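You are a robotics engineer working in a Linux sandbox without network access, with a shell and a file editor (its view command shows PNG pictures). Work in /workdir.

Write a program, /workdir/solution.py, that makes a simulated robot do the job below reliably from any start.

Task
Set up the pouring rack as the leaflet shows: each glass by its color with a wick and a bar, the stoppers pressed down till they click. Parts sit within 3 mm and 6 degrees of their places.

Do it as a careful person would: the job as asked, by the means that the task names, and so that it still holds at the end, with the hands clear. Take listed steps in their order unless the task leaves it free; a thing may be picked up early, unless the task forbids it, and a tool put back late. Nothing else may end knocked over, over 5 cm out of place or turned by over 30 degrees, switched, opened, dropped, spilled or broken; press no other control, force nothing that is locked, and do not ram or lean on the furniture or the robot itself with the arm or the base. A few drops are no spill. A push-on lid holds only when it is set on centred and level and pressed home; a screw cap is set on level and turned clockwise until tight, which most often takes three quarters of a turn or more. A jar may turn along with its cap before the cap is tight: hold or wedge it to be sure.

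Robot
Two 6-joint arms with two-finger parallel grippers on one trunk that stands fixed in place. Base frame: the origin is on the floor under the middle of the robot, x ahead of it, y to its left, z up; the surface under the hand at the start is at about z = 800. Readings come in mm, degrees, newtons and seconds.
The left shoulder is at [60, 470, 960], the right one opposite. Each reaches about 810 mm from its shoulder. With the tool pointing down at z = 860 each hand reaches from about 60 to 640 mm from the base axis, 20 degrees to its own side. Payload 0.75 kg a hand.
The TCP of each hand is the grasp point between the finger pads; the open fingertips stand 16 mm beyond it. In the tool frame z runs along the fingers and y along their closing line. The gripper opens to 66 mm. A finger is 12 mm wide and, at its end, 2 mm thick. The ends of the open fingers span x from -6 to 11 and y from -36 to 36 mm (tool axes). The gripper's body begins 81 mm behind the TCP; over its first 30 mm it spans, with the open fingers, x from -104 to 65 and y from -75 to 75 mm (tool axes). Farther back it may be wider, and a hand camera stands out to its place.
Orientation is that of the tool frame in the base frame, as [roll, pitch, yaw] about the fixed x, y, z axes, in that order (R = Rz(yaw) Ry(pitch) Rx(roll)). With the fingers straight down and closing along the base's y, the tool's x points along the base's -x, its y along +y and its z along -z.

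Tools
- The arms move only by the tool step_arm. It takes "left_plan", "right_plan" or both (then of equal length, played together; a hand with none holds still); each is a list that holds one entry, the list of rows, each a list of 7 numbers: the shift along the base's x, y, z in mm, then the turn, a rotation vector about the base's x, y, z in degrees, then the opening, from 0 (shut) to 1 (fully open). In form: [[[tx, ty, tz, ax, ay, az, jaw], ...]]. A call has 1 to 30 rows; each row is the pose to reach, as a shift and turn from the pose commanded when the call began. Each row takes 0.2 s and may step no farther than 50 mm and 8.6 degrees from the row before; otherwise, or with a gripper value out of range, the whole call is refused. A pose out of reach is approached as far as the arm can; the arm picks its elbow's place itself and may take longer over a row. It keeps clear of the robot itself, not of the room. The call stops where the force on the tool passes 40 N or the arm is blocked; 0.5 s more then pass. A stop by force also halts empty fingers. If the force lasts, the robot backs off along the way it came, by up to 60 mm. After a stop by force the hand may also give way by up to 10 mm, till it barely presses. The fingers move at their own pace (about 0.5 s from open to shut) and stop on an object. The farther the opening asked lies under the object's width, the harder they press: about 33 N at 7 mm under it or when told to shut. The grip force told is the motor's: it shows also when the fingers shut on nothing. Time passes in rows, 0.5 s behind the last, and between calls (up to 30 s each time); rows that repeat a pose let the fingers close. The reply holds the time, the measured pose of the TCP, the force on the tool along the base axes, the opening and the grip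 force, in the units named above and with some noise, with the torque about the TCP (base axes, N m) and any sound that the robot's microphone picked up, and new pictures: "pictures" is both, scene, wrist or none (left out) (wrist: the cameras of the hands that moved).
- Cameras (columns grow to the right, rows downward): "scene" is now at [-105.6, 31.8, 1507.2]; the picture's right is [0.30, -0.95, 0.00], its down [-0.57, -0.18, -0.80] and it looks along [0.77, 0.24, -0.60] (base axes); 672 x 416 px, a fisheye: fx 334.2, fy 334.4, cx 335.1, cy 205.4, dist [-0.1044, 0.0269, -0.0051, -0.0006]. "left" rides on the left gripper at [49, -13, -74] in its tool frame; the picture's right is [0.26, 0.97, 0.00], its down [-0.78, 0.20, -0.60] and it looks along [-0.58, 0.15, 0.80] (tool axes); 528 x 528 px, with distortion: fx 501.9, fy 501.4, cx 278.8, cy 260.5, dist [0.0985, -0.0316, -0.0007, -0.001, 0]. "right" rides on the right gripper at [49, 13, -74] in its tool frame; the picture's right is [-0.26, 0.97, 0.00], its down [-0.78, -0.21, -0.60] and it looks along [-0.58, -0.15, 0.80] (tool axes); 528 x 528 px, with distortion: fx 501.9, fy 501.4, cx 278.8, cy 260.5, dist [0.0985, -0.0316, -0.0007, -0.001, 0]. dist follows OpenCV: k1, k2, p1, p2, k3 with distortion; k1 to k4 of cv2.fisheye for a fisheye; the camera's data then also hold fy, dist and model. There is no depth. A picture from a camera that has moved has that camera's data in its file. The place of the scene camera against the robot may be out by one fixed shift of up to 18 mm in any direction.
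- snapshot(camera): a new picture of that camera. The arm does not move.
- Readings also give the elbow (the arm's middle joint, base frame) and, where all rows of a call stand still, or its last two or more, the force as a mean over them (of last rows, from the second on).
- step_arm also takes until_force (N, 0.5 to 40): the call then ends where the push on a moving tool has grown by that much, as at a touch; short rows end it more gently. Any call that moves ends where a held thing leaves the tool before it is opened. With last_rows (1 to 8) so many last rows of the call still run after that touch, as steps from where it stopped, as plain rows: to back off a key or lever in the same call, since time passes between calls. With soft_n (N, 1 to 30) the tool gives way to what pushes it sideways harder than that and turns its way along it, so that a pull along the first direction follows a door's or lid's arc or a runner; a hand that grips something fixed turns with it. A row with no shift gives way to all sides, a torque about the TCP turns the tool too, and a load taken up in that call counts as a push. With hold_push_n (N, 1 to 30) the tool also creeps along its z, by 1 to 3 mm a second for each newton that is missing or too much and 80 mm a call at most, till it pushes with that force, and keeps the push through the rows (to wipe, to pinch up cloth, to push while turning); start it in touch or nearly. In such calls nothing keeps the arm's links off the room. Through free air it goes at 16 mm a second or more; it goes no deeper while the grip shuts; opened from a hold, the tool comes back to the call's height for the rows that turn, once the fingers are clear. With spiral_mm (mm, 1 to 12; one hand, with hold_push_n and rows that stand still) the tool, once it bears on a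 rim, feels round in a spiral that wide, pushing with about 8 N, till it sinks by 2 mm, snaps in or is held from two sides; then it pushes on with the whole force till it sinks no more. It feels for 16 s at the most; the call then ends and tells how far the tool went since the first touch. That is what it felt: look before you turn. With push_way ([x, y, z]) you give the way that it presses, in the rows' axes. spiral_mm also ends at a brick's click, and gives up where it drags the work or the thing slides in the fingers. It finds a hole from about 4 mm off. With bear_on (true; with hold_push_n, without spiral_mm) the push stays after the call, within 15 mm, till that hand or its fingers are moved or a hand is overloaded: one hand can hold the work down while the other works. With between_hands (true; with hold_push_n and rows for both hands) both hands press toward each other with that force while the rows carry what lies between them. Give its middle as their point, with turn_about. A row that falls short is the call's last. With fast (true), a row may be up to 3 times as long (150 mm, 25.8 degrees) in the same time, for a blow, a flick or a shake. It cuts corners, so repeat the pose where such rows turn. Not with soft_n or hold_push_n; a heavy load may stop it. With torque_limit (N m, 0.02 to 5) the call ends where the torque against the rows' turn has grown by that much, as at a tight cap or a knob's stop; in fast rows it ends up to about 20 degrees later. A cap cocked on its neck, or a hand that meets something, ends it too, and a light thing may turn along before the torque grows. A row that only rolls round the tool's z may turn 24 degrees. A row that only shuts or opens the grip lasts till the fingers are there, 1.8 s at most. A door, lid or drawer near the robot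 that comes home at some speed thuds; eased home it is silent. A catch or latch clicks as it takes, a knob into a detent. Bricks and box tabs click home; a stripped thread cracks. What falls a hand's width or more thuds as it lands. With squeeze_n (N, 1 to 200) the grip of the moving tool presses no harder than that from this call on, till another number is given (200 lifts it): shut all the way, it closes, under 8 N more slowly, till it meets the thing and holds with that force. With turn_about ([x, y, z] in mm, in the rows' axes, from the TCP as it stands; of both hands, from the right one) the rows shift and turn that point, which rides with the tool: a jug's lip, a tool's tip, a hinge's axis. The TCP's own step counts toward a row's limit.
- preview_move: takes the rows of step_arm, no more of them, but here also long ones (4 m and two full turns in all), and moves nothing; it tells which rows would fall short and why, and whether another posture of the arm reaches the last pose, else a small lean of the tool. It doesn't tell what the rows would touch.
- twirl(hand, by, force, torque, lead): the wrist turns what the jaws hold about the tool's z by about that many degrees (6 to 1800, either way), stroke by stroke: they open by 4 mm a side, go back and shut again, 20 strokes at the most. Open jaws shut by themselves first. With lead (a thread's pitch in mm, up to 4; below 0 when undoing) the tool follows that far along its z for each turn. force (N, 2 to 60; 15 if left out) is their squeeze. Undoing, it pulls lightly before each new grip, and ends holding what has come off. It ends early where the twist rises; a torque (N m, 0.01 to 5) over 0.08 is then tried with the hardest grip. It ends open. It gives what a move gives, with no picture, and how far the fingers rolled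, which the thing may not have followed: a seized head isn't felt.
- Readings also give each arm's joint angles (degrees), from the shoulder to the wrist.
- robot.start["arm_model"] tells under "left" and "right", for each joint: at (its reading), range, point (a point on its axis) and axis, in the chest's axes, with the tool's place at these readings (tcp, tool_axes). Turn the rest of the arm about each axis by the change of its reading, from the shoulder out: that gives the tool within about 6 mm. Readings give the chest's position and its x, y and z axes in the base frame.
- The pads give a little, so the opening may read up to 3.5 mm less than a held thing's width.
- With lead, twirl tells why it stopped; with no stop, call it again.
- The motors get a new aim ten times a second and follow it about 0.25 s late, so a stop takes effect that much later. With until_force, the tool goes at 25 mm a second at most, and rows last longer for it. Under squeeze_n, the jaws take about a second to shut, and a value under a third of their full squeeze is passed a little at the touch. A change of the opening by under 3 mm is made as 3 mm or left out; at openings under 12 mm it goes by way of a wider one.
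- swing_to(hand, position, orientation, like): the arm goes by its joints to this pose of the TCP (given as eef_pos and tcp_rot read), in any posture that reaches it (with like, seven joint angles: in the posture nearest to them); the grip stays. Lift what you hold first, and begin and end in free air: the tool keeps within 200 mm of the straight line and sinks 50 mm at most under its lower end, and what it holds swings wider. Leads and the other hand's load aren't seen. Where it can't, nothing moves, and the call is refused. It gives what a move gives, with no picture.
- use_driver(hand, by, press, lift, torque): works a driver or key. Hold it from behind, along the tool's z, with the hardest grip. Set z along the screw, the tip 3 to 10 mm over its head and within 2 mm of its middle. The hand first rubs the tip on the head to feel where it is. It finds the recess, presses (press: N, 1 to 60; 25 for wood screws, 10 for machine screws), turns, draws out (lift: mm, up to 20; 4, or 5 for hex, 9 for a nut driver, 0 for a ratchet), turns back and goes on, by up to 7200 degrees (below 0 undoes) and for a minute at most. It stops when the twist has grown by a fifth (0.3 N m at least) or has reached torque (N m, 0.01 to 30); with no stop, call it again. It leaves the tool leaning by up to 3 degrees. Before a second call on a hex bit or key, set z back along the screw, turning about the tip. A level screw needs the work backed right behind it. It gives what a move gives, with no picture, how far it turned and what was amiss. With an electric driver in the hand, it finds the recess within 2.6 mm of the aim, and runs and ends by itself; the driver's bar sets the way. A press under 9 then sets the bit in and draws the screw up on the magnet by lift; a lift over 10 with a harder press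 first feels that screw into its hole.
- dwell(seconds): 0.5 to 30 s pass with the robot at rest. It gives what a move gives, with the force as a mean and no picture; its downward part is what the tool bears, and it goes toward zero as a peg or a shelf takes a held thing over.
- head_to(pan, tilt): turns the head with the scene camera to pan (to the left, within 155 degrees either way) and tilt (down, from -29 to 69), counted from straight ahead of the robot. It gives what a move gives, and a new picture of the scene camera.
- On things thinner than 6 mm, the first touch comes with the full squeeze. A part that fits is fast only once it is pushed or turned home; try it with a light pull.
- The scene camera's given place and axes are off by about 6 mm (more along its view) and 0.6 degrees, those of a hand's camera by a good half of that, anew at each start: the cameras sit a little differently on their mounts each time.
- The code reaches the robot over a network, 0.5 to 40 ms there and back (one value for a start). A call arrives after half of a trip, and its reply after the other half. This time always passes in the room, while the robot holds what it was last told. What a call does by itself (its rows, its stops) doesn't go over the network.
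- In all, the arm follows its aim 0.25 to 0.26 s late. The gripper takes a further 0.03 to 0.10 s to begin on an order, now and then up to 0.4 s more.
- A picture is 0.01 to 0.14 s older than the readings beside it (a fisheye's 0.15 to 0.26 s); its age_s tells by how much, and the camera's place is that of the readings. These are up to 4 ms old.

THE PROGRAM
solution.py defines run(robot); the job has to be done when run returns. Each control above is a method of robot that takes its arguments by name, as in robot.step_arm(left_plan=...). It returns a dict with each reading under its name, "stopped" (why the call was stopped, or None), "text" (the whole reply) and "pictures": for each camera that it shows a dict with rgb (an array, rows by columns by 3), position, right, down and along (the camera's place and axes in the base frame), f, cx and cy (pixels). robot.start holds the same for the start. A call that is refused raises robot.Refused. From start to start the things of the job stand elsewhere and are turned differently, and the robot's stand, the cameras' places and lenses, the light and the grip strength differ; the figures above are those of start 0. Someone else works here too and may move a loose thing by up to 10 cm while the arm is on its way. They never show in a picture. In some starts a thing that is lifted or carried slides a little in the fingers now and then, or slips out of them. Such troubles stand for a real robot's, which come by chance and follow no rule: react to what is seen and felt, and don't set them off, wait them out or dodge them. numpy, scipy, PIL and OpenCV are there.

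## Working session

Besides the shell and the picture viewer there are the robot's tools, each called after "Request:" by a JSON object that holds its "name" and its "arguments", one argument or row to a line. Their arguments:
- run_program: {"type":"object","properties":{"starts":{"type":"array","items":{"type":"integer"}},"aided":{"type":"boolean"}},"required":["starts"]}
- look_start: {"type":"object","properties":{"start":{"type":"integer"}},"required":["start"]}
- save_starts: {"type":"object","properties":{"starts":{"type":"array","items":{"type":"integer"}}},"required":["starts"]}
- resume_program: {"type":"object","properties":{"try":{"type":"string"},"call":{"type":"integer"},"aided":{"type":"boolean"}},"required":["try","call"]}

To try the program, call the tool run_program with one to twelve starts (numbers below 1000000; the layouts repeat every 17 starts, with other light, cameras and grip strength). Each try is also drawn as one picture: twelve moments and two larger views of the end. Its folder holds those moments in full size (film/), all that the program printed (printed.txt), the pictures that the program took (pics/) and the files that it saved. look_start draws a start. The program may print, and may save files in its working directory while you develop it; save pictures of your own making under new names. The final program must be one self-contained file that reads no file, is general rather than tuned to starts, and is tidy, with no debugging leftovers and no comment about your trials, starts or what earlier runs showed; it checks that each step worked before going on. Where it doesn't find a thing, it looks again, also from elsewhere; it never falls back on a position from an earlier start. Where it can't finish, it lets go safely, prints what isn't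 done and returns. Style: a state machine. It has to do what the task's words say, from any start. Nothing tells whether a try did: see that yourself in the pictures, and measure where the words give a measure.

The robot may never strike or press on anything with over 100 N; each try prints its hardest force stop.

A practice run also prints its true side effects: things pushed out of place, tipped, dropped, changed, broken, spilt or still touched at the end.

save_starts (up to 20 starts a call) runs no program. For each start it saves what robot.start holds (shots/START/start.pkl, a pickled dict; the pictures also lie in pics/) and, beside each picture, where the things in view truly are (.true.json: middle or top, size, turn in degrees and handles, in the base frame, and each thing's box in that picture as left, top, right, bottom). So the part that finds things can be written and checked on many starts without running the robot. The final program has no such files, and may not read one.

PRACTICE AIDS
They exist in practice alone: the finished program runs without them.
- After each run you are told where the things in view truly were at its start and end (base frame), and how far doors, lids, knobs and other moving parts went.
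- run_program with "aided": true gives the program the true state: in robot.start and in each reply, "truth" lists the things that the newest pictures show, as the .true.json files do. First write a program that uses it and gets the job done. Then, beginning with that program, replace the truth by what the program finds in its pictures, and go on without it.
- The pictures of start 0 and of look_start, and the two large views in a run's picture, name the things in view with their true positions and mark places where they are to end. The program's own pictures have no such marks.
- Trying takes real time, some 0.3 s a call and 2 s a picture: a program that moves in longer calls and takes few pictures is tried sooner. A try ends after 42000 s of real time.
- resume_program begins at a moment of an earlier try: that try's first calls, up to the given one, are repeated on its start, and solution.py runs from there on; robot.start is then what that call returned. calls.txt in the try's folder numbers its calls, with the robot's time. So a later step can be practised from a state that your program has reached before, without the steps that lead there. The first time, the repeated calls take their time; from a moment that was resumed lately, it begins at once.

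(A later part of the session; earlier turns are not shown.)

Request:
{"name": "run_program", "arguments": {
  "starts": [187,204,176,193,180,197,181,198,173,177,184,186],
  "aided": true
}}

```text
start 187: the program ran to its end; ended at 1452 s after 914 calls; force stops 0; side effects: none; picture: runs/051_start187/film.png
truly, at the start (base frame, mm): pouring rack middle [412.0, 20.0, 814.0], turned -94.0 degrees; pink votive glass middle [501.0, 218.0, 841.0], turned -75.0 degrees; votive wick middle [371.0, 444.0, 857.0], turned -89.0 degrees; wick bar middle [448.0, -131.0, 811.0], turned -94.0 degrees; teal votive glass middle [503.0, 462.0, 841.0], turned 114.0 degrees; votive wick middle [372.0, 366.0, 857.0], turned -89.0 degrees; wick bar middle [475.0, -205.0, 814.0], turned 0.0 degrees; yellow votive glass middle [468.0, 289.0, 841.0], turned -89.0 degrees; votive wick middle [373.0, 288.0, 857.0], turned -89.0 degrees; wick bar middle [530.0, -283.0, 814.0], turned -95.0 degrees; purple votive glass middle [501.0, 365.0, 841.0], turned -116.0 degrees; votive wick middle [374.0, 210.0, 857.0], turned -89.0 degrees; wick bar middle [489.0, -362.0, 814.0], turned -18.0 degrees; scent marker middle [411.0, -228.0, 857.0], turned 51.0 degrees; wick stopper middle [394.0, -164.0, 815.0], turned 47.0 degrees; wick stopper middle [362.0, -270.0, 815.0], turned -132.0 degrees
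truly, at the end (base frame, mm): pouring rack middle [412.0, 20.0, 814.0], turned -94.0 degrees; pink votive glass middle [464.0, 64.0, 849.0], turned -94.0 degrees; votive wick middle [360.0, -25.0, 871.0], turned -5.0 degrees; wick bar middle [360.0, -24.0, 882.0], turned -94.0 degrees; teal votive glass middle [457.0, -31.0, 849.0], turned 81.0 degrees; wick bar middle [464.0, 64.0, 882.0], turned -93.0 degrees; yellow votive glass middle [367.0, 72.0, 849.0], turned -138.0 degrees; votive wick middle [368.0, 72.0, 871.0], turned 42.0 degrees; wick bar middle [368.0, 72.0, 882.0], turned -94.0 degrees; purple votive glass middle [360.0, -25.0, 849.0], turned 13.0 degrees; wick bar middle [457.0, -31.0, 882.0], turned 86.0 degrees; scent marker middle [411.0, 20.0, 865.0], turned 87.0 degrees; glass board middle [423.0, 328.0, 804.0], turned -89.0 degrees; bar board middle [430.0, -270.0, 810.0], turned -90.0 degrees
The rack is set up.
calls 915 cpu 111 MB 203

start 204: the program ran to its end; ended at 1410 s after 922 calls; force stops 0; side effects: none; picture: runs/051_start204/film.png
truly, at the start (base frame, mm): pouring rack middle [412.0, 20.0, 814.0], turned -94.0 degrees; pink votive glass middle [501.0, 218.0, 841.0], turned -75.0 degrees; votive wick middle [371.0, 444.0, 857.0], turned -89.0 degrees; wick bar middle [448.0, -131.0, 811.0], turned -94.0 degrees; teal votive glass middle [503.0, 462.0, 841.0], turned 114.0 degrees; votive wick middle [372.0, 366.0, 857.0], turned -89.0 degrees; wick bar middle [475.0, -205.0, 814.0], turned 0.0 degrees; yellow votive glass middle [468.0, 289.0, 841.0], turned -89.0 degrees; votive wick middle [373.0, 288.0, 857.0], turned -89.0 degrees; wick bar middle [530.0, -283.0, 814.0], turned -95.0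 degrees; purple votive glass middle [501.0, 365.0, 841.0], turned -116.0 degrees; votive wick middle [374.0, 210.0, 857.0], turned -89.0 degrees; wick bar middle [489.0, -362.0, 814.0], turned -18.0 degrees; scent marker middle [411.0, -228.0, 857.0], turned 51.0 degrees; wick stopper middle [394.0, -164.0, 815.0], turned 47.0 degrees; wick stopper middle [362.0, -270.0, 815.0], turned -132.0 degrees
truly, at the end (base frame, mm): pouring rack middle [412.0, 20.0, 814.0], turned -94.0 degrees; pink votive glass middle [464.0, 65.0, 849.0], turned -94.0 degrees; wick bar middle [360.0, -23.0, 882.0], turned -93.0 degrees; teal votive glass middle [456.0, -32.0, 849.0], turned 78.0 degrees; votive wick middle [367.0, 71.0, 871.0], turned -122.0 degrees; wick bar middle [463.0, 64.0, 882.0], turned -94.0 degrees; yellow votive glass middle [367.0, 70.0, 849.0], turned -138.0 degrees; wick bar middle [367.0, 71.0, 882.0], turned -93.0 degrees; purple votive glass middle [361.0, -24.0, 849.0], turned -145.0 degrees; votive wick middle [360.0, -23.0, 871.0], turned 162.0 degrees; wick bar middle [456.0, -32.0, 882.0], turned 87.0 degrees; scent marker middle [413.0, 21.0, 866.0], turned 87.0 degrees; glass board middle [423.0, 328.0, 804.0], turned -89.0 degrees; bar board middle [430.0, -270.0, 810.0], turned -90.0 degrees
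seat: the purple glass stops 8 mm above its place
The rack is set up.
calls 923 cpu 170 MB 195

start 176: the program ran to its end; ended at 1479 s after 947 calls; force stops 0; side effects: none; picture: runs/051_start176/film.png
truly, at the start (base frame, mm): pouring rack middle [420.0, -74.0, 814.0], turned 7.0 degrees; pink votive glass middle [481.0, 104.0, 841.0], turned 177.0 degrees; votive wick middle [354.0, 335.0, 857.0], turned -88.0 degrees; wick bar middle [487.0, -213.0, 814.0], turned -10.0 degrees; teal votive glass middle [495.0, 348.0, 841.0], turned 151.0 degrees; votive wick middle [357.0, 257.0, 857.0], turned -88.0 degrees; wick bar middle [509.0, -312.0, 811.0], turned -167.0 degrees; yellow votive glass middle [455.0, 183.0, 841.0], turned -88.0 degrees; votive wick middle [360.0, 179.0, 857.0], turned -88.0 degrees; wick bar middle [472.0, -356.0, 814.0], turned -1.0 degrees; purple votive glass middle [452.0, 261.0, 841.0], turned -88.0 degrees; votive wick middle [364.0, 102.0, 857.0], turned -88.0 degrees; wick bar middle [423.0, -431.0, 814.0], turned -118.0 degrees; scent marker middle [329.0, -327.0, 857.0], turned 64.0 degrees; wick stopper middle [343.0, -280.0, 815.0], turned 42.0 degrees; bar board middle [427.0, -361.0, 810.0], turned -91.0 degrees
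truly, at the end (base frame, mm): pouring rack middle [420.0, -74.0, 814.0], turned 7.0 degrees; pink votive glass middle [366.0, -34.0, 849.0], turned -175.0 degrees; wick bar middle [367.0, -34.0, 882.0], turned 7.0 degrees; teal votive glass middle [462.0, -20.0, 849.0], turned 129.0 degrees; wick bar middle [463.0, -20.0, 882.0], turned -173.0 degrees; yellow votive glass middle [379.0, -128.0, 849.0], turned 114.0 degrees; votive wick middle [379.0, -128.0, 871.0], turned 24.0 degrees; wick bar middle [379.0, -128.0, 882.0], turned 7.0 degrees; purple votive glass middle [474.0, -116.0, 849.0], turned -95.0 degrees; wick bar middle [475.0, -116.0, 882.0], turned 8.0 degrees; scent marker middle [420.0, -74.0, 865.0], turned 8.0 degrees; bar board middle [427.0, -361.0, 810.0], turned -91.0 degrees; glass board middle [409.0, 220.0, 804.0], turned -88.0 degrees
The rack is set up.
calls 948 cpu 127 MB 190

start 193: the program ran to its end; ended at 1510 s after 935 calls; force stops 0; side effects: none; picture: runs/051_start193/film.png
truly, at the start (base frame, mm): pouring rack middle [420.0, -74.0, 814.0], turned 7.0 degrees; pink votive glass middle [481.0, 104.0, 841.0], turned 177.0 degrees; votive wick middle [354.0, 335.0, 857.0], turned -88.0 degrees; wick bar middle [487.0, -213.0, 814.0], turned -10.0 degrees; teal votive glass middle [495.0, 348.0, 841.0], turned 151.0 degrees; votive wick middle [357.0, 257.0, 857.0], turned -88.0 degrees; wick bar middle [509.0, -312.0, 811.0], turned -167.0 degrees; yellow votive glass middle [455.0, 183.0, 841.0], turned -88.0 degrees; votive wick middle [360.0, 179.0, 857.0], turned -88.0 degrees; wick bar middle [472.0, -356.0, 814.0], turned -1.0 degrees; purple votive glass middle [452.0, 261.0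, 841.0], turned -88.0 degrees; votive wick middle [364.0, 102.0, 857.0], turned -88.0 degrees; wick bar middle [423.0, -431.0, 814.0], turned -118.0 degrees; scent marker middle [329.0, -327.0, 857.0], turned 64.0 degrees; wick stopper middle [343.0, -280.0, 815.0], turned 42.0 degrees; wick stopper middle [376.0, -413.0, 815.0], turned 37.0 degrees
truly, at the end (base frame, mm): pouring rack middle [420.0, -74.0, 814.0], turned 7.0 degrees; pink votive glass middle [367.0, -33.0, 849.0], turned -176.0 degrees; wick bar middle [368.0, -33.0, 882.0], turned 7.0 degrees; teal votive glass middle [461.0, -20.0, 849.0], turned 128.0 degrees; wick bar middle [462.0, -20.0, 882.0], turned -173.0 degrees; yellow votive glass middle [379.0, -128.0, 849.0], turned -96.0 degrees; votive wick middle [379.0, -128.0, 871.0], turned 147.0 degrees; wick bar middle [380.0, -128.0, 882.0], turned 7.0 degrees; purple votive glass middle [474.0, -116.0, 849.0], turned 54.0 degrees; wick bar middle [473.0, -116.0, 882.0], turned 6.0 degrees; scent marker middle [421.0, -74.0, 865.0], turned 8.0 degrees; bar board middle [427.0, -361.0, 810.0], turned -91.0 degrees; glass board middle [409.0, 220.0, 804.0], turned -88.0 degrees
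The rack is set up.
calls 936 cpu 138 MB 192

start 180: the program ran to its end; ended at 1523 s after 920 calls; force stops 0; side effects: none; picture: runs/051_start180/film.png
truly, at the start (base frame, mm): pouring rack middle [434.0, -18.0, 814.0], turned -86.0 degrees; pink votive glass middle [433.0, 167.0, 841.0], turned -102.0 degrees; votive wick middle [375.0, 412.0, 857.0], turned -94.0 degrees; wick bar middle [515.0, -202.0, 814.0], turned -125.0 degrees; teal votive glass middle [517.0, 414.0, 841.0], turned -154.0 degrees; votive wick middle [369.0, 335.0, 857.0], turned -94.0 degrees; wick bar middle [475.0, -255.0, 814.0], turned 0.0 degrees; yellow votive glass middle [489.0, 257.0, 841.0], turned -12.0 degrees; votive wick middle [363.0, 257.0, 857.0], turned -94.0 degrees; wick bar middle [475.0, -315.0, 814.0], turned 0.0 degrees; purple votive glass middle [464.0, 327.0, 841.0], turned -94.0 degrees; votive wick middle [358.0, 179.0, 857.0], turned -94.0 degrees; wick bar middle [511.0, -365.0, 814.0], turned -31.0 degrees; scent marker middle [446.0, -185.0, 857.0], turned -96.0 degrees; wick stopper middle [358.0, -148.0, 807.0], turned 90.0 degrees; wick stopper middle [391.0, -245.0, 815.0], turned 42.0 degrees
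truly, at the end (base frame, mm): pouring rack middle [434.0, -18.0, 814.0], turned -86.0 degrees; pink votive glass middle [479.0, 33.0, 849.0], turned -9.0 degrees; wick bar middle [479.0, 33.0, 882.0], turned -87.0 degrees; teal votive glass middle [486.0, -62.0, 849.0], turned -180.0 degrees; votive wick middle [389.0, -69.0, 872.0], turned 128.0 degrees; wick bar middle [390.0, -68.0, 882.0], turned -87.0 degrees; yellow votive glass middle [383.0, 28.0, 849.0], turned -98.0 degrees; wick bar middle [383.0, 28.0, 882.0], turned 95.0 degrees; purple votive glass middle [389.0, -69.0, 849.0], turned 75.0 degrees; votive wick middle [383.0, 28.0, 871.0], turned -168.0 degrees; wick bar middle [486.0, -62.0, 882.0], turned 94.0 degrees; scent marker middle [435.0, -18.0, 865.0], turned -86.0 degrees; wick stopper middle [389.0, -69.0, 896.0], turned 74.0 degrees; bar board middle [430.0, -320.0, 810.0], turned -90.0 degrees; glass board middle [416.0, 292.0, 804.0], turned -94.0 degrees
The rack is set up.
calls 921 cpu 213 MB 194

start 197: the program ran to its end; ended at 1666 s after 987 calls; force stops 0; side effects: none; picture: runs/051_start197/film.png
truly, at the start (base frame, mm): pouring rack middle [434.0, -18.0, 814.0], turned -86.0 degrees; pink votive glass middle [433.0, 167.0, 841.0], turned -102.0 degrees; votive wick middle [375.0, 412.0, 857.0], turned -94.0 degrees; wick bar middle [515.0, -202.0, 814.0], turned -125.0 degrees; teal votive glass middle [517.0, 414.0, 841.0], turned -154.0 degrees; votive wick middle [369.0, 335.0, 857.0], turned -94.0 degrees; wick bar middle [475.0, -255.0, 814.0], turned 0.0 degrees; yellow votive glass middle [489.0, 257.0, 841.0], turned -12.0 degrees; votive wick middle [363.0, 257.0, 857.0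], turned -94.0 degrees; wick bar middle [475.0, -315.0, 814.0], turned 0.0 degrees; purple votive glass middle [464.0, 327.0, 841.0], turned -94.0 degrees; votive wick middle [358.0, 179.0, 857.0], turned -94.0 degrees; wick bar middle [511.0, -365.0, 814.0], turned -31.0 degrees; scent marker middle [446.0, -185.0, 857.0], turned -96.0 degrees; wick stopper middle [358.0, -148.0, 807.0], turned 90.0 degrees; wick stopper middle [391.0, -245.0, 815.0], turned 42.0 degrees
truly, at the end (base frame, mm): pouring rack middle [434.0, -18.0, 814.0], turned -86.0 degrees; pink votive glass middle [479.0, 33.0, 849.0], turned -98.0 degrees; wick bar middle [389.0, -70.0, 882.0], turned -87.0 degrees; teal votive glass middle [485.0, -62.0, 849.0], turned -179.0 degrees; wick bar middle [479.0, 33.0, 882.0], turned 94.0 degrees; yellow votive glass middle [383.0, 27.0, 849.0], turned -83.0 degrees; wick bar middle [381.0, 27.0, 882.0], turned 94.0 degrees; purple votive glass middle [389.0, -69.0, 849.0], turned 75.0 degrees; votive wick middle [479.0, 34.0, 871.0], turned -30.0 degrees; wick bar middle [484.0, -62.0, 882.0], turned 93.0 degrees; scent marker middle [435.0, -17.0, 866.0], turned -86.0 degrees; wick stopper middle [479.0, 34.0, 896.0], turned 132.0 degrees; glass board middle [416.0, 292.0, 804.0], turned -94.0 degrees; bar board middle [430.0, -320.0, 810.0], turned -90.0 degrees
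The rack is set up.
calls 988 cpu 193 MB 203

start 181: the program ran to its end; ended at 1604 s after 1001 calls; force stops 0; side effects: none; picture: runs/051_start181/film.png
truly, at the start (base frame, mm): pouring rack middle [401.0, -38.0, 814.0], turned -93.0 degrees; pink votive glass middle [479.0, 115.0, 841.0], turned 13.0 degrees; votive wick middle [367.0, 358.0, 857.0], turned -86.0 degrees; wick bar middle [484.0, -201.0, 814.0], turned -1.0 degrees; teal votive glass middle [433.0, 392.0, 841.0], turned -17.0 degrees; votive wick middle [372.0, 281.0, 857.0], turned -86.0 degrees; wick bar middle [458.0, -279.0, 814.0], turned -8.0 degrees; yellow votive glass middle [473.0, 210.0, 841.0], turned -86.0 degrees; votive wick middle [378.0, 203.0, 857.0], turned -86.0 degrees; wick bar middle [481.0, -321.0, 814.0], turned -1.0 degrees; purple votive glass middle [461.0, 281.0, 841.0], turned -76.0 degrees; votive wick middle [384.0, 125.0, 857.0], turned -86.0 degrees; wick bar middle [480.0, -381.0, 814.0], turned -1.0 degrees; scent marker middle [321.0, -271.0, 849.0], turned 126.0 degrees; wick stopper middle [345.0, -222.0, 815.0], turned 70.0 degrees; wick stopper middle [320.0, -317.0, 807.0], turned -169.0 degrees
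truly, at the end (base frame, mm): pouring rack middle [401.0, -38.0, 814.0], turned -93.0 degrees; pink votive glass middle [451.0, 8.0, 849.0], turned 55.0 degrees; votive wick middle [350.0, -84.0, 871.0], turned 140.0 degrees; wick bar middle [451.0, 9.0, 882.0], turned 88.0 degrees; teal votive glass middle [448.0, -88.0, 849.0], turned 131.0 degrees; votive wick middle [355.0, 11.0, 871.0], turned 31.0 degrees; wick bar middle [448.0, -88.0, 882.0], turned -93.0 degrees; yellow votive glass middle [356.0, 11.0, 849.0], turned -2.0 degrees; wick bar middle [350.0, -84.0, 882.0], turned 88.0 degrees; purple votive glass middle [350.0, -84.0, 849.0], turned 84.0 degrees; wick bar middle [356.0, 11.0, 882.0], turned 88.0 degrees; scent marker middle [401.0, -38.0, 865.0], turned 87.0 degrees; bar board middle [436.0, -325.0, 810.0], turned -92.0 degrees; glass board middle [425.0, 245.0, 804.0], turned -86.0 degrees
carry: the left arm stopped: stopped in row 7 (left hand): the held thing left the tool; the commanded pose is now the measured one
The rack is set up.
calls 1002 cpu 134 MB 208

start 198: the program ran to its end; ended at 1482 s after 934 calls; force stops 0; side effects: none; picture: runs/051_start198/film.png
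truly, at the start (base frame, mm): pouring rack middle [401.0, -38.0, 814.0], turned -93.0 degrees; pink votive glass middle [479.0, 115.0, 841.0], turned 13.0 degrees; votive wick middle [367.0, 358.0, 857.0], turned -86.0 degrees; wick bar middle [484.0, -201.0, 814.0], turned -1.0 degrees; teal votive glass middle [433.0, 392.0, 841.0], turned -17.0 degrees; votive wick middle [372.0, 281.0, 857.0], turned -86.0 degrees; wick bar middle [458.0, -279.0, 814.0], turned -8.0 degrees; yellow votive glass middle [473.0, 210.0, 841.0], turned -86.0 degrees; votive wick middle [378.0, 203.0, 857.0], turned -86.0 degrees; wick bar middle [481.0, -321.0, 814.0], turned -1.0 degrees; purple votive glass middle [461.0, 281.0, 841.0], turned -76.0 degrees; votive wick middle [384.0, 125.0, 857.0], turned -86.0 degrees; wick bar middle [480.0, -381.0, 814.0], turned -1.0 degrees; scent marker middle [321.0, -271.0, 849.0], turned 126.0 degrees; wick stopper middle [416.0, -388.0, 815.0], turned 159.0 degrees; glass board middle [425.0, 245.0, 804.0], turned -86.0 degrees
truly, at the end (base frame, mm): pouring rack middle [401.0, -38.0, 814.0], turned -93.0 degrees; pink votive glass middle [451.0, 8.0, 849.0], turned 56.0 degrees; votive wick middle [350.0, -85.0, 871.0], turned 142.0 degrees; wick bar middle [451.0, 9.0, 882.0], turned 88.0 degrees; teal votive glass middle [446.0, -89.0, 849.0], turned 126.0 degrees; wick bar middle [446.0, -88.0, 882.0], turned -92.0 degrees; yellow votive glass middle [355.0, 12.0, 849.0], turned -150.0 degrees; votive wick middle [356.0, 13.0, 871.0], turned -177.0 degrees; wick bar middle [351.0, -85.0, 882.0], turned -93.0 degrees; purple votive glass middle [350.0, -85.0, 849.0], turned 86.0 degrees; wick bar middle [356.0, 12.0, 882.0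], turned 88.0 degrees; scent marker middle [401.0, -38.0, 865.0], turned 88.0 degrees; bar board middle [436.0, -325.0, 810.0], turned -91.0 degrees; glass board middle [425.0, 245.0, 804.0], turned -86.0 degrees
pick: the fingers touch something on their way to the pink stopper
The rack is set up.
calls 935 cpu 137 MB 187

start 173: the program ran to its end; ended at 1441 s after 886 calls; force stops 0; side effects: none; picture: runs/051_start173/film.png
truly, at the start (base frame, mm): pouring rack middle [374.0, 25.0, 814.0], turned -87.0 degrees; pink votive glass middle [480.0, 199.0, 841.0], turned 107.0 degrees; votive wick middle [323.0, 426.0, 857.0], turned -88.0 degrees; wick bar middle [418.0, -123.0, 811.0], turned 124.0 degrees; teal votive glass middle [449.0, 442.0, 841.0], turned 109.0 degrees; votive wick middle [326.0, 348.0, 857.0], turned -88.0 degrees; wick bar middle [425.0, -205.0, 814.0], turned 0.0 degrees; yellow votive glass middle [424.0, 275.0, 841.0], turned -88.0 degrees; votive wick middle [329.0, 270.0, 857.0], turned -88.0 degrees; wick bar middle [425.0, -265.0, 814.0], turned 0.0 degrees; purple votive glass middle [452.0, 362.0, 841.0], turned -91.0 degrees; votive wick middle [333.0, 193.0, 857.0], turned -88.0 degrees; wick bar middle [453.0, -343.0, 814.0], turned -168.0 degrees; scent marker middle [352.0, -158.0, 857.0], turned 132.0 degrees; wick stopper middle [322.0, -116.0, 815.0], turned -90.0 degrees; wick stopper middle [289.0, -200.0, 815.0], turned 86.0 degrees
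truly, at the end (base frame, mm): pouring rack middle [374.0, 25.0, 814.0], turned -87.0 degrees; pink votive glass middle [420.0, 75.0, 849.0], turned -26.0 degrees; wick bar middle [420.0, 76.0, 882.0], turned 92.0 degrees; teal votive glass middle [425.0, -21.0, 849.0], turned -78.0 degrees; wick bar middle [328.0, -24.0, 882.0], turned -88.0 degrees; yellow votive glass middle [325.0, 70.0, 849.0], turned 50.0 degrees; wick bar middle [425.0, -21.0, 882.0], turned 93.0 degrees; purple votive glass middle [329.0, -25.0, 849.0], turned -133.0 degrees; votive wick middle [420.0, 76.0, 871.0], turned -140.0 degrees; wick bar middle [325.0, 71.0, 882.0], turned -87.0 degrees; scent marker middle [374.0, 24.0, 865.0], turned -88.0 degrees; wick stopper middle [420.0, 76.0, 896.0], turned -140.0 degrees; glass board middle [378.0, 312.0, 804.0], turned -88.0 degrees; bar board middle [380.0, -270.0, 810.0], turned -90.0 degrees; rubber stamp middle [550.0, 330.0, 834.0], turned -90.0 degrees
The rack is set up.
calls 887 cpu 106 MB 203

start 177: the program ran to its end; ended at 1635 s after 984 calls; force stops 0; side effects: none; picture: runs/051_start177/film.png
truly, at the start (base frame, mm): pouring rack middle [435.0, -131.0, 814.0], turned -91.0 degrees; pink votive glass middle [519.0, 66.0, 841.0], turned 165.0 degrees; votive wick middle [358.0, 313.0, 857.0], turned -84.0 degrees; wick bar middle [475.0, -295.0, 814.0], turned 0.0 degrees; teal votive glass middle [436.0, 325.0, 841.0], turned 56.0 degrees; votive wick middle [366.0, 235.0, 857.0], turned -84.0 degrees; wick bar middle [475.0, -355.0, 814.0], turned 0.0 degrees; yellow votive glass middle [456.0, 147.0, 841.0], turned 170.0 degrees; votive wick middle [375.0, 158.0, 857.0], turned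 -84.0 degrees; wick bar middle [457.0, -440.0, 814.0], turned 73.0 degrees; purple votive glass middle [460.0, 246.0, 841.0], turned -84.0 degrees; votive wick middle [383.0, 80.0, 857.0], turned -84.0 degrees; wick bar middle [533.0, -515.0, 811.0], turned -77.0 degrees; scent marker middle [414.0, -549.0, 857.0], turned -127.0 degrees; wick stopper middle [357.0, -248.0, 807.0], turned -169.0 degrees; wick stopper middle [399.0, -361.0, 815.0], turned 57.0 degrees
truly, at the end (base frame, mm): pouring rack middle [435.0, -131.0, 814.0], turned -91.0 degrees; pink votive glass middle [484.0, -84.0, 849.0], turned 119.0 degrees; wick bar middle [481.0, -179.0, 882.0], turned 89.0 degrees; teal votive glass middle [482.0, -180.0, 849.0], turned -80.0 degrees; wick bar middle [388.0, -80.0, 882.0], turned 88.0 degrees; yellow votive glass middle [388.0, -81.0, 849.0], turned -149.0 degrees; votive wick middle [386.0, -177.0, 871.0], turned -36.0 degrees; wick bar middle [483.0, -83.0, 882.0], turned -91.0 degrees; purple votive glass middle [386.0, -177.0, 849.0], turned -100.0 degrees; wick bar middle [386.0, -176.0, 882.0], turned 89.0 degrees; scent marker middle [435.0, -130.0, 865.0], turned 89.0 degrees; bar board middle [429.0, -420.0, 810.0], turned -90.0 degrees; glass board middle [420.0, 202.0, 804.0], turned -84.0 degrees
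The rack is set up.
calls 985 cpu 176 MB 194

start 184: the program ran to its end; ended at 1516 s after 988 calls; force stops 0; side effects: none; picture: runs/051_start184/film.png
truly, at the start (base frame, mm): pouring rack middle [405.0, -25.0, 814.0], turned 7.0 degrees; pink votive glass middle [454.0, 146.0, 841.0], turned -89.0 degrees; votive wick middle [357.0, 379.0, 857.0], turned -89.0 degrees; wick bar middle [484.0, -178.0, 814.0], turned -13.0 degrees; teal votive glass middle [478.0, 436.0, 838.0], turned -85.0 degrees; votive wick middle [357.0, 301.0, 857.0], turned -89.0 degrees; wick bar middle [479.0, -257.0, 814.0], turned -1.0 degrees; yellow votive glass middle [453.0, 224.0, 841.0], turned -89.0 degrees; votive wick middle [358.0, 223.0, 857.0], turned -89.0 degrees; wick bar middle [493.0, -322.0, 814.0], turned -157.0 degrees; purple votive glass middle [452.0, 302.0, 841.0], turned -89.0 degrees; votive wick middle [359.0, 145.0, 857.0], turned -89.0 degrees; wick bar middle [454.0, -394.0, 814.0], turned 148.0 degrees; scent marker middle [423.0, -223.0, 857.0], turned 98.0 degrees; wick stopper middle [351.0, -211.0, 815.0], turned 23.0 degrees; wick stopper middle [385.0, -251.0, 815.0], turned -71.0 degrees
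truly, at the end (base frame, mm): pouring rack middle [406.0, -25.0, 814.0], turned 7.0 degrees; pink votive glass middle [352.0, 16.0, 849.0], turned -142.0 degrees; wick bar middle [363.0, -78.0, 882.0], turned -173.0 degrees; teal votive glass middle [448.0, 28.0, 849.0], turned 144.0 degrees; votive wick middle [364.0, -78.0, 871.0], turned 122.0 degrees; wick bar middle [448.0, 27.0, 882.0], turned -174.0 degrees; yellow votive glass middle [364.0, -78.0, 849.0], turned 98.0 degrees; votive wick middle [352.0, 16.0, 871.0], turned -157.0 degrees; wick bar middle [458.0, -67.0, 882.0], turned -173.0 degrees; purple votive glass middle [458.0, -68.0, 849.0], turned -66.0 degrees; wick bar middle [352.0, 16.0, 882.0], turned -173.0 degrees; scent marker middle [406.0, -25.0, 866.0], turned -173.0 degrees; bar board middle [433.0, -321.0, 810.0], turned -91.0 degrees; glass board middle [408.0, 263.0, 804.0], turned -89.0 degrees
verify: the marker is off by 5.8 mm and 7.9 degrees
The rack is set up.
calls 989 cpu 119 MB 195

start 186: the program ran to its end; ended at 1383 s after 896 calls; force stops 0; side effects: none; picture: runs/051_start186/film.png
truly, at the start (base frame, mm): pouring rack middle [380.0, -80.0, 814.0], turned -90.0 degrees; pink votive glass middle [429.0, 66.0, 841.0], turned 111.0 degrees; votive wick middle [317.0, 321.0, 857.0], turned -86.0 degrees; wick bar middle [423.0, -260.0, 814.0], turned 109.0 degrees; teal votive glass middle [386.0, 381.0, 838.0], turned -88.0 degrees; votive wick middle [322.0, 243.0, 857.0], turned -86.0 degrees; wick bar middle [439.0, -325.0, 811.0], turned -4.0 degrees; yellow votive glass middle [422.0, 172.0, 841.0], turned -86.0 degrees; votive wick middle [327.0, 165.0, 857.0], turned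 -86.0 degrees; wick bar middle [405.0, -370.0, 814.0], turned -1.0 degrees; purple votive glass middle [395.0, 273.0, 841.0], turned 173.0 degrees; votive wick middle [332.0, 88.0, 857.0], turned -86.0 degrees; wick bar middle [405.0, -430.0, 814.0], turned -1.0 degrees; scent marker middle [336.0, -369.0, 857.0], turned 13.0 degrees; bar board middle [360.0, -375.0, 810.0], turned -91.0 degrees; leaflet middle [602.0, -363.0, 933.0], turned -89.0 degrees
truly, at the end (base frame, mm): pouring rack middle [380.0, -80.0, 814.0], turned -90.0 degrees; pink votive glass middle [428.0, -32.0, 849.0], turned 111.0 degrees; wick bar middle [427.0, -32.0, 882.0], turned 90.0 degrees; teal votive glass middle [427.0, -129.0, 849.0], turned -131.0 degrees; votive wick middle [332.0, -127.0, 871.0], turned 5.0 degrees; wick bar middle [331.0, -31.0, 882.0], turned 90.0 degrees; yellow votive glass middle [331.0, -31.0, 849.0], turned 79.0 degrees; wick bar middle [333.0, -127.0, 882.0], turned -90.0 degrees; purple votive glass middle [333.0, -127.0, 849.0], turned -22.0 degrees; wick bar middle [427.0, -128.0, 882.0], turned 90.0 degrees; scent marker middle [380.0, -79.0, 865.0], turned 91.0 degrees; bar board middle [359.0, -375.0, 810.0], turned -91.0 degrees; glass board middle [374.0, 208.0, 804.0], turned -86.0 degrees; leaflet middle [602.0, -363.0, 933.0], turned -89.0 degrees; gift tag middle [570.0, 385.0, 800.0], turned -95.0 degrees
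The rack is set up.
calls 897 cpu 106 MB 215
```

```bash
cd /workdir/tmp && export OMP_NUM_THREADS=1 OPENBLAS_NUM_THREADS=1 && python3 judge.py $(cd ../runs; ls -d 051_*); for d in ../runs/051_*; do echo $d $(grep -E "^locate.* marker " $d/trace.txt | sed 's/locate@//' | cut -c1-110 | tr '\n' '|'); done
```

```text
051_start173 snaps 4 rack moved 0 g1.5 w2.5 b1.6 s2.5 m1.1 OK
051_start176 snaps 4 rack moved 0 g1.9 w1.9 b1.9 s1.9 m0.5 OK
051_start177 snaps 4 rack moved 0 g1.2 w2.2 b2.2 s2.2 m1.1 ['(teal stopper last seen @828)']
051_start180 snaps 4 rack moved 0 g1.5 w1.5 b1.5 s1.5 m1.1 OK
051_start181 snaps 4 rack moved 0 g1.6 w1.6 b1.6 s1.6 m0.5 OK
051_start184 snaps 4 rack moved 1 g1.9 w1.5 b1.5 s1.5 m0.5 OK
051_start186 snaps 4 rack moved 0 g1.4 w1.4 b1.4 s1.4 m1.1 OK
051_start187 snaps 4 rack moved 0 g0.9 w0.9 b0.9 s0.9 m1.1 ['(teal stopper last seen @859)']
051_start193 snaps 4 rack moved 0 g0.9 w2.3 b1.9 s2.3 m1.1 OK
051_start197 snaps 4 rack moved 0 g0.6 w1.5 b1.8 s1.5 m1.5 OK
051_start198 snaps 4 rack moved 0 g1.7 w1.7 b1.6 s1.7 m0.5 OK
051_start204 snaps 4 rack moved 0 g1.3 w1.7 b1.7 s1.7 m1.5 ['(teal stopper last seen @880)']
../runs/051_start173 829 marker right w34 lean 19 from [ 350. -157. 857.] tilt 0.0 to marker|
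../runs/051_start176 867 marker right w34 lean 12 from [ 354. -319. 857.] tilt 0.0 to marker|
../runs/051_start177 931 marker right w34 lean 12 from [ 429. -533. 858.] tilt 0.0 to marker|
../runs/051_start180 846 marker right w34 lean 12 from [ 436. -192. 857.] tilt 0.0 to marker|
../runs/051_start181 860 marker right w12 lean -8 from [ 304. -262. 849.] tilt 1.0 to [ 471. -441. 808.]|943 marker right w12 lean -8 from [ 472. -441. 857.] tilt 0.0 to marker|
../runs/051_start184 831 marker right w34 lean 12 from [ 440. -226. 857.] tilt 0.0 to marker|913 marker right w34 lean -8 from [420. -34. 865.] tilt 8.0 to marker|
../runs/051_start186 836 marker right w34 lean 12 from [ 328. -358. 858.] tilt 0.0 to marker|
../runs/051_start187 835 marker right w12 lean -15 from [ 419. -237. 857.] tilt 0.0 to marker|
../runs/051_start193 881 marker right w34 lean 12 from [ 340. -318. 857.] tilt 0.0 to marker|
../runs/051_start197 925 marker right w34 lean 12 from [ 445. -184. 857.] tilt 0.0 to marker|
../runs/051_start198 792 marker right w12 lean -8 from [ 321. -267. 849.] tilt 1.0 to [ 489. -445. 808.]|877 marker right w12 lean -8 from [ 489. -446. 857.] tilt 0.0 to marker|
../runs/051_start204 856 marker right w12 lean -15 from [ 411. -235. 857.] tilt 0.0 to marker|
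```

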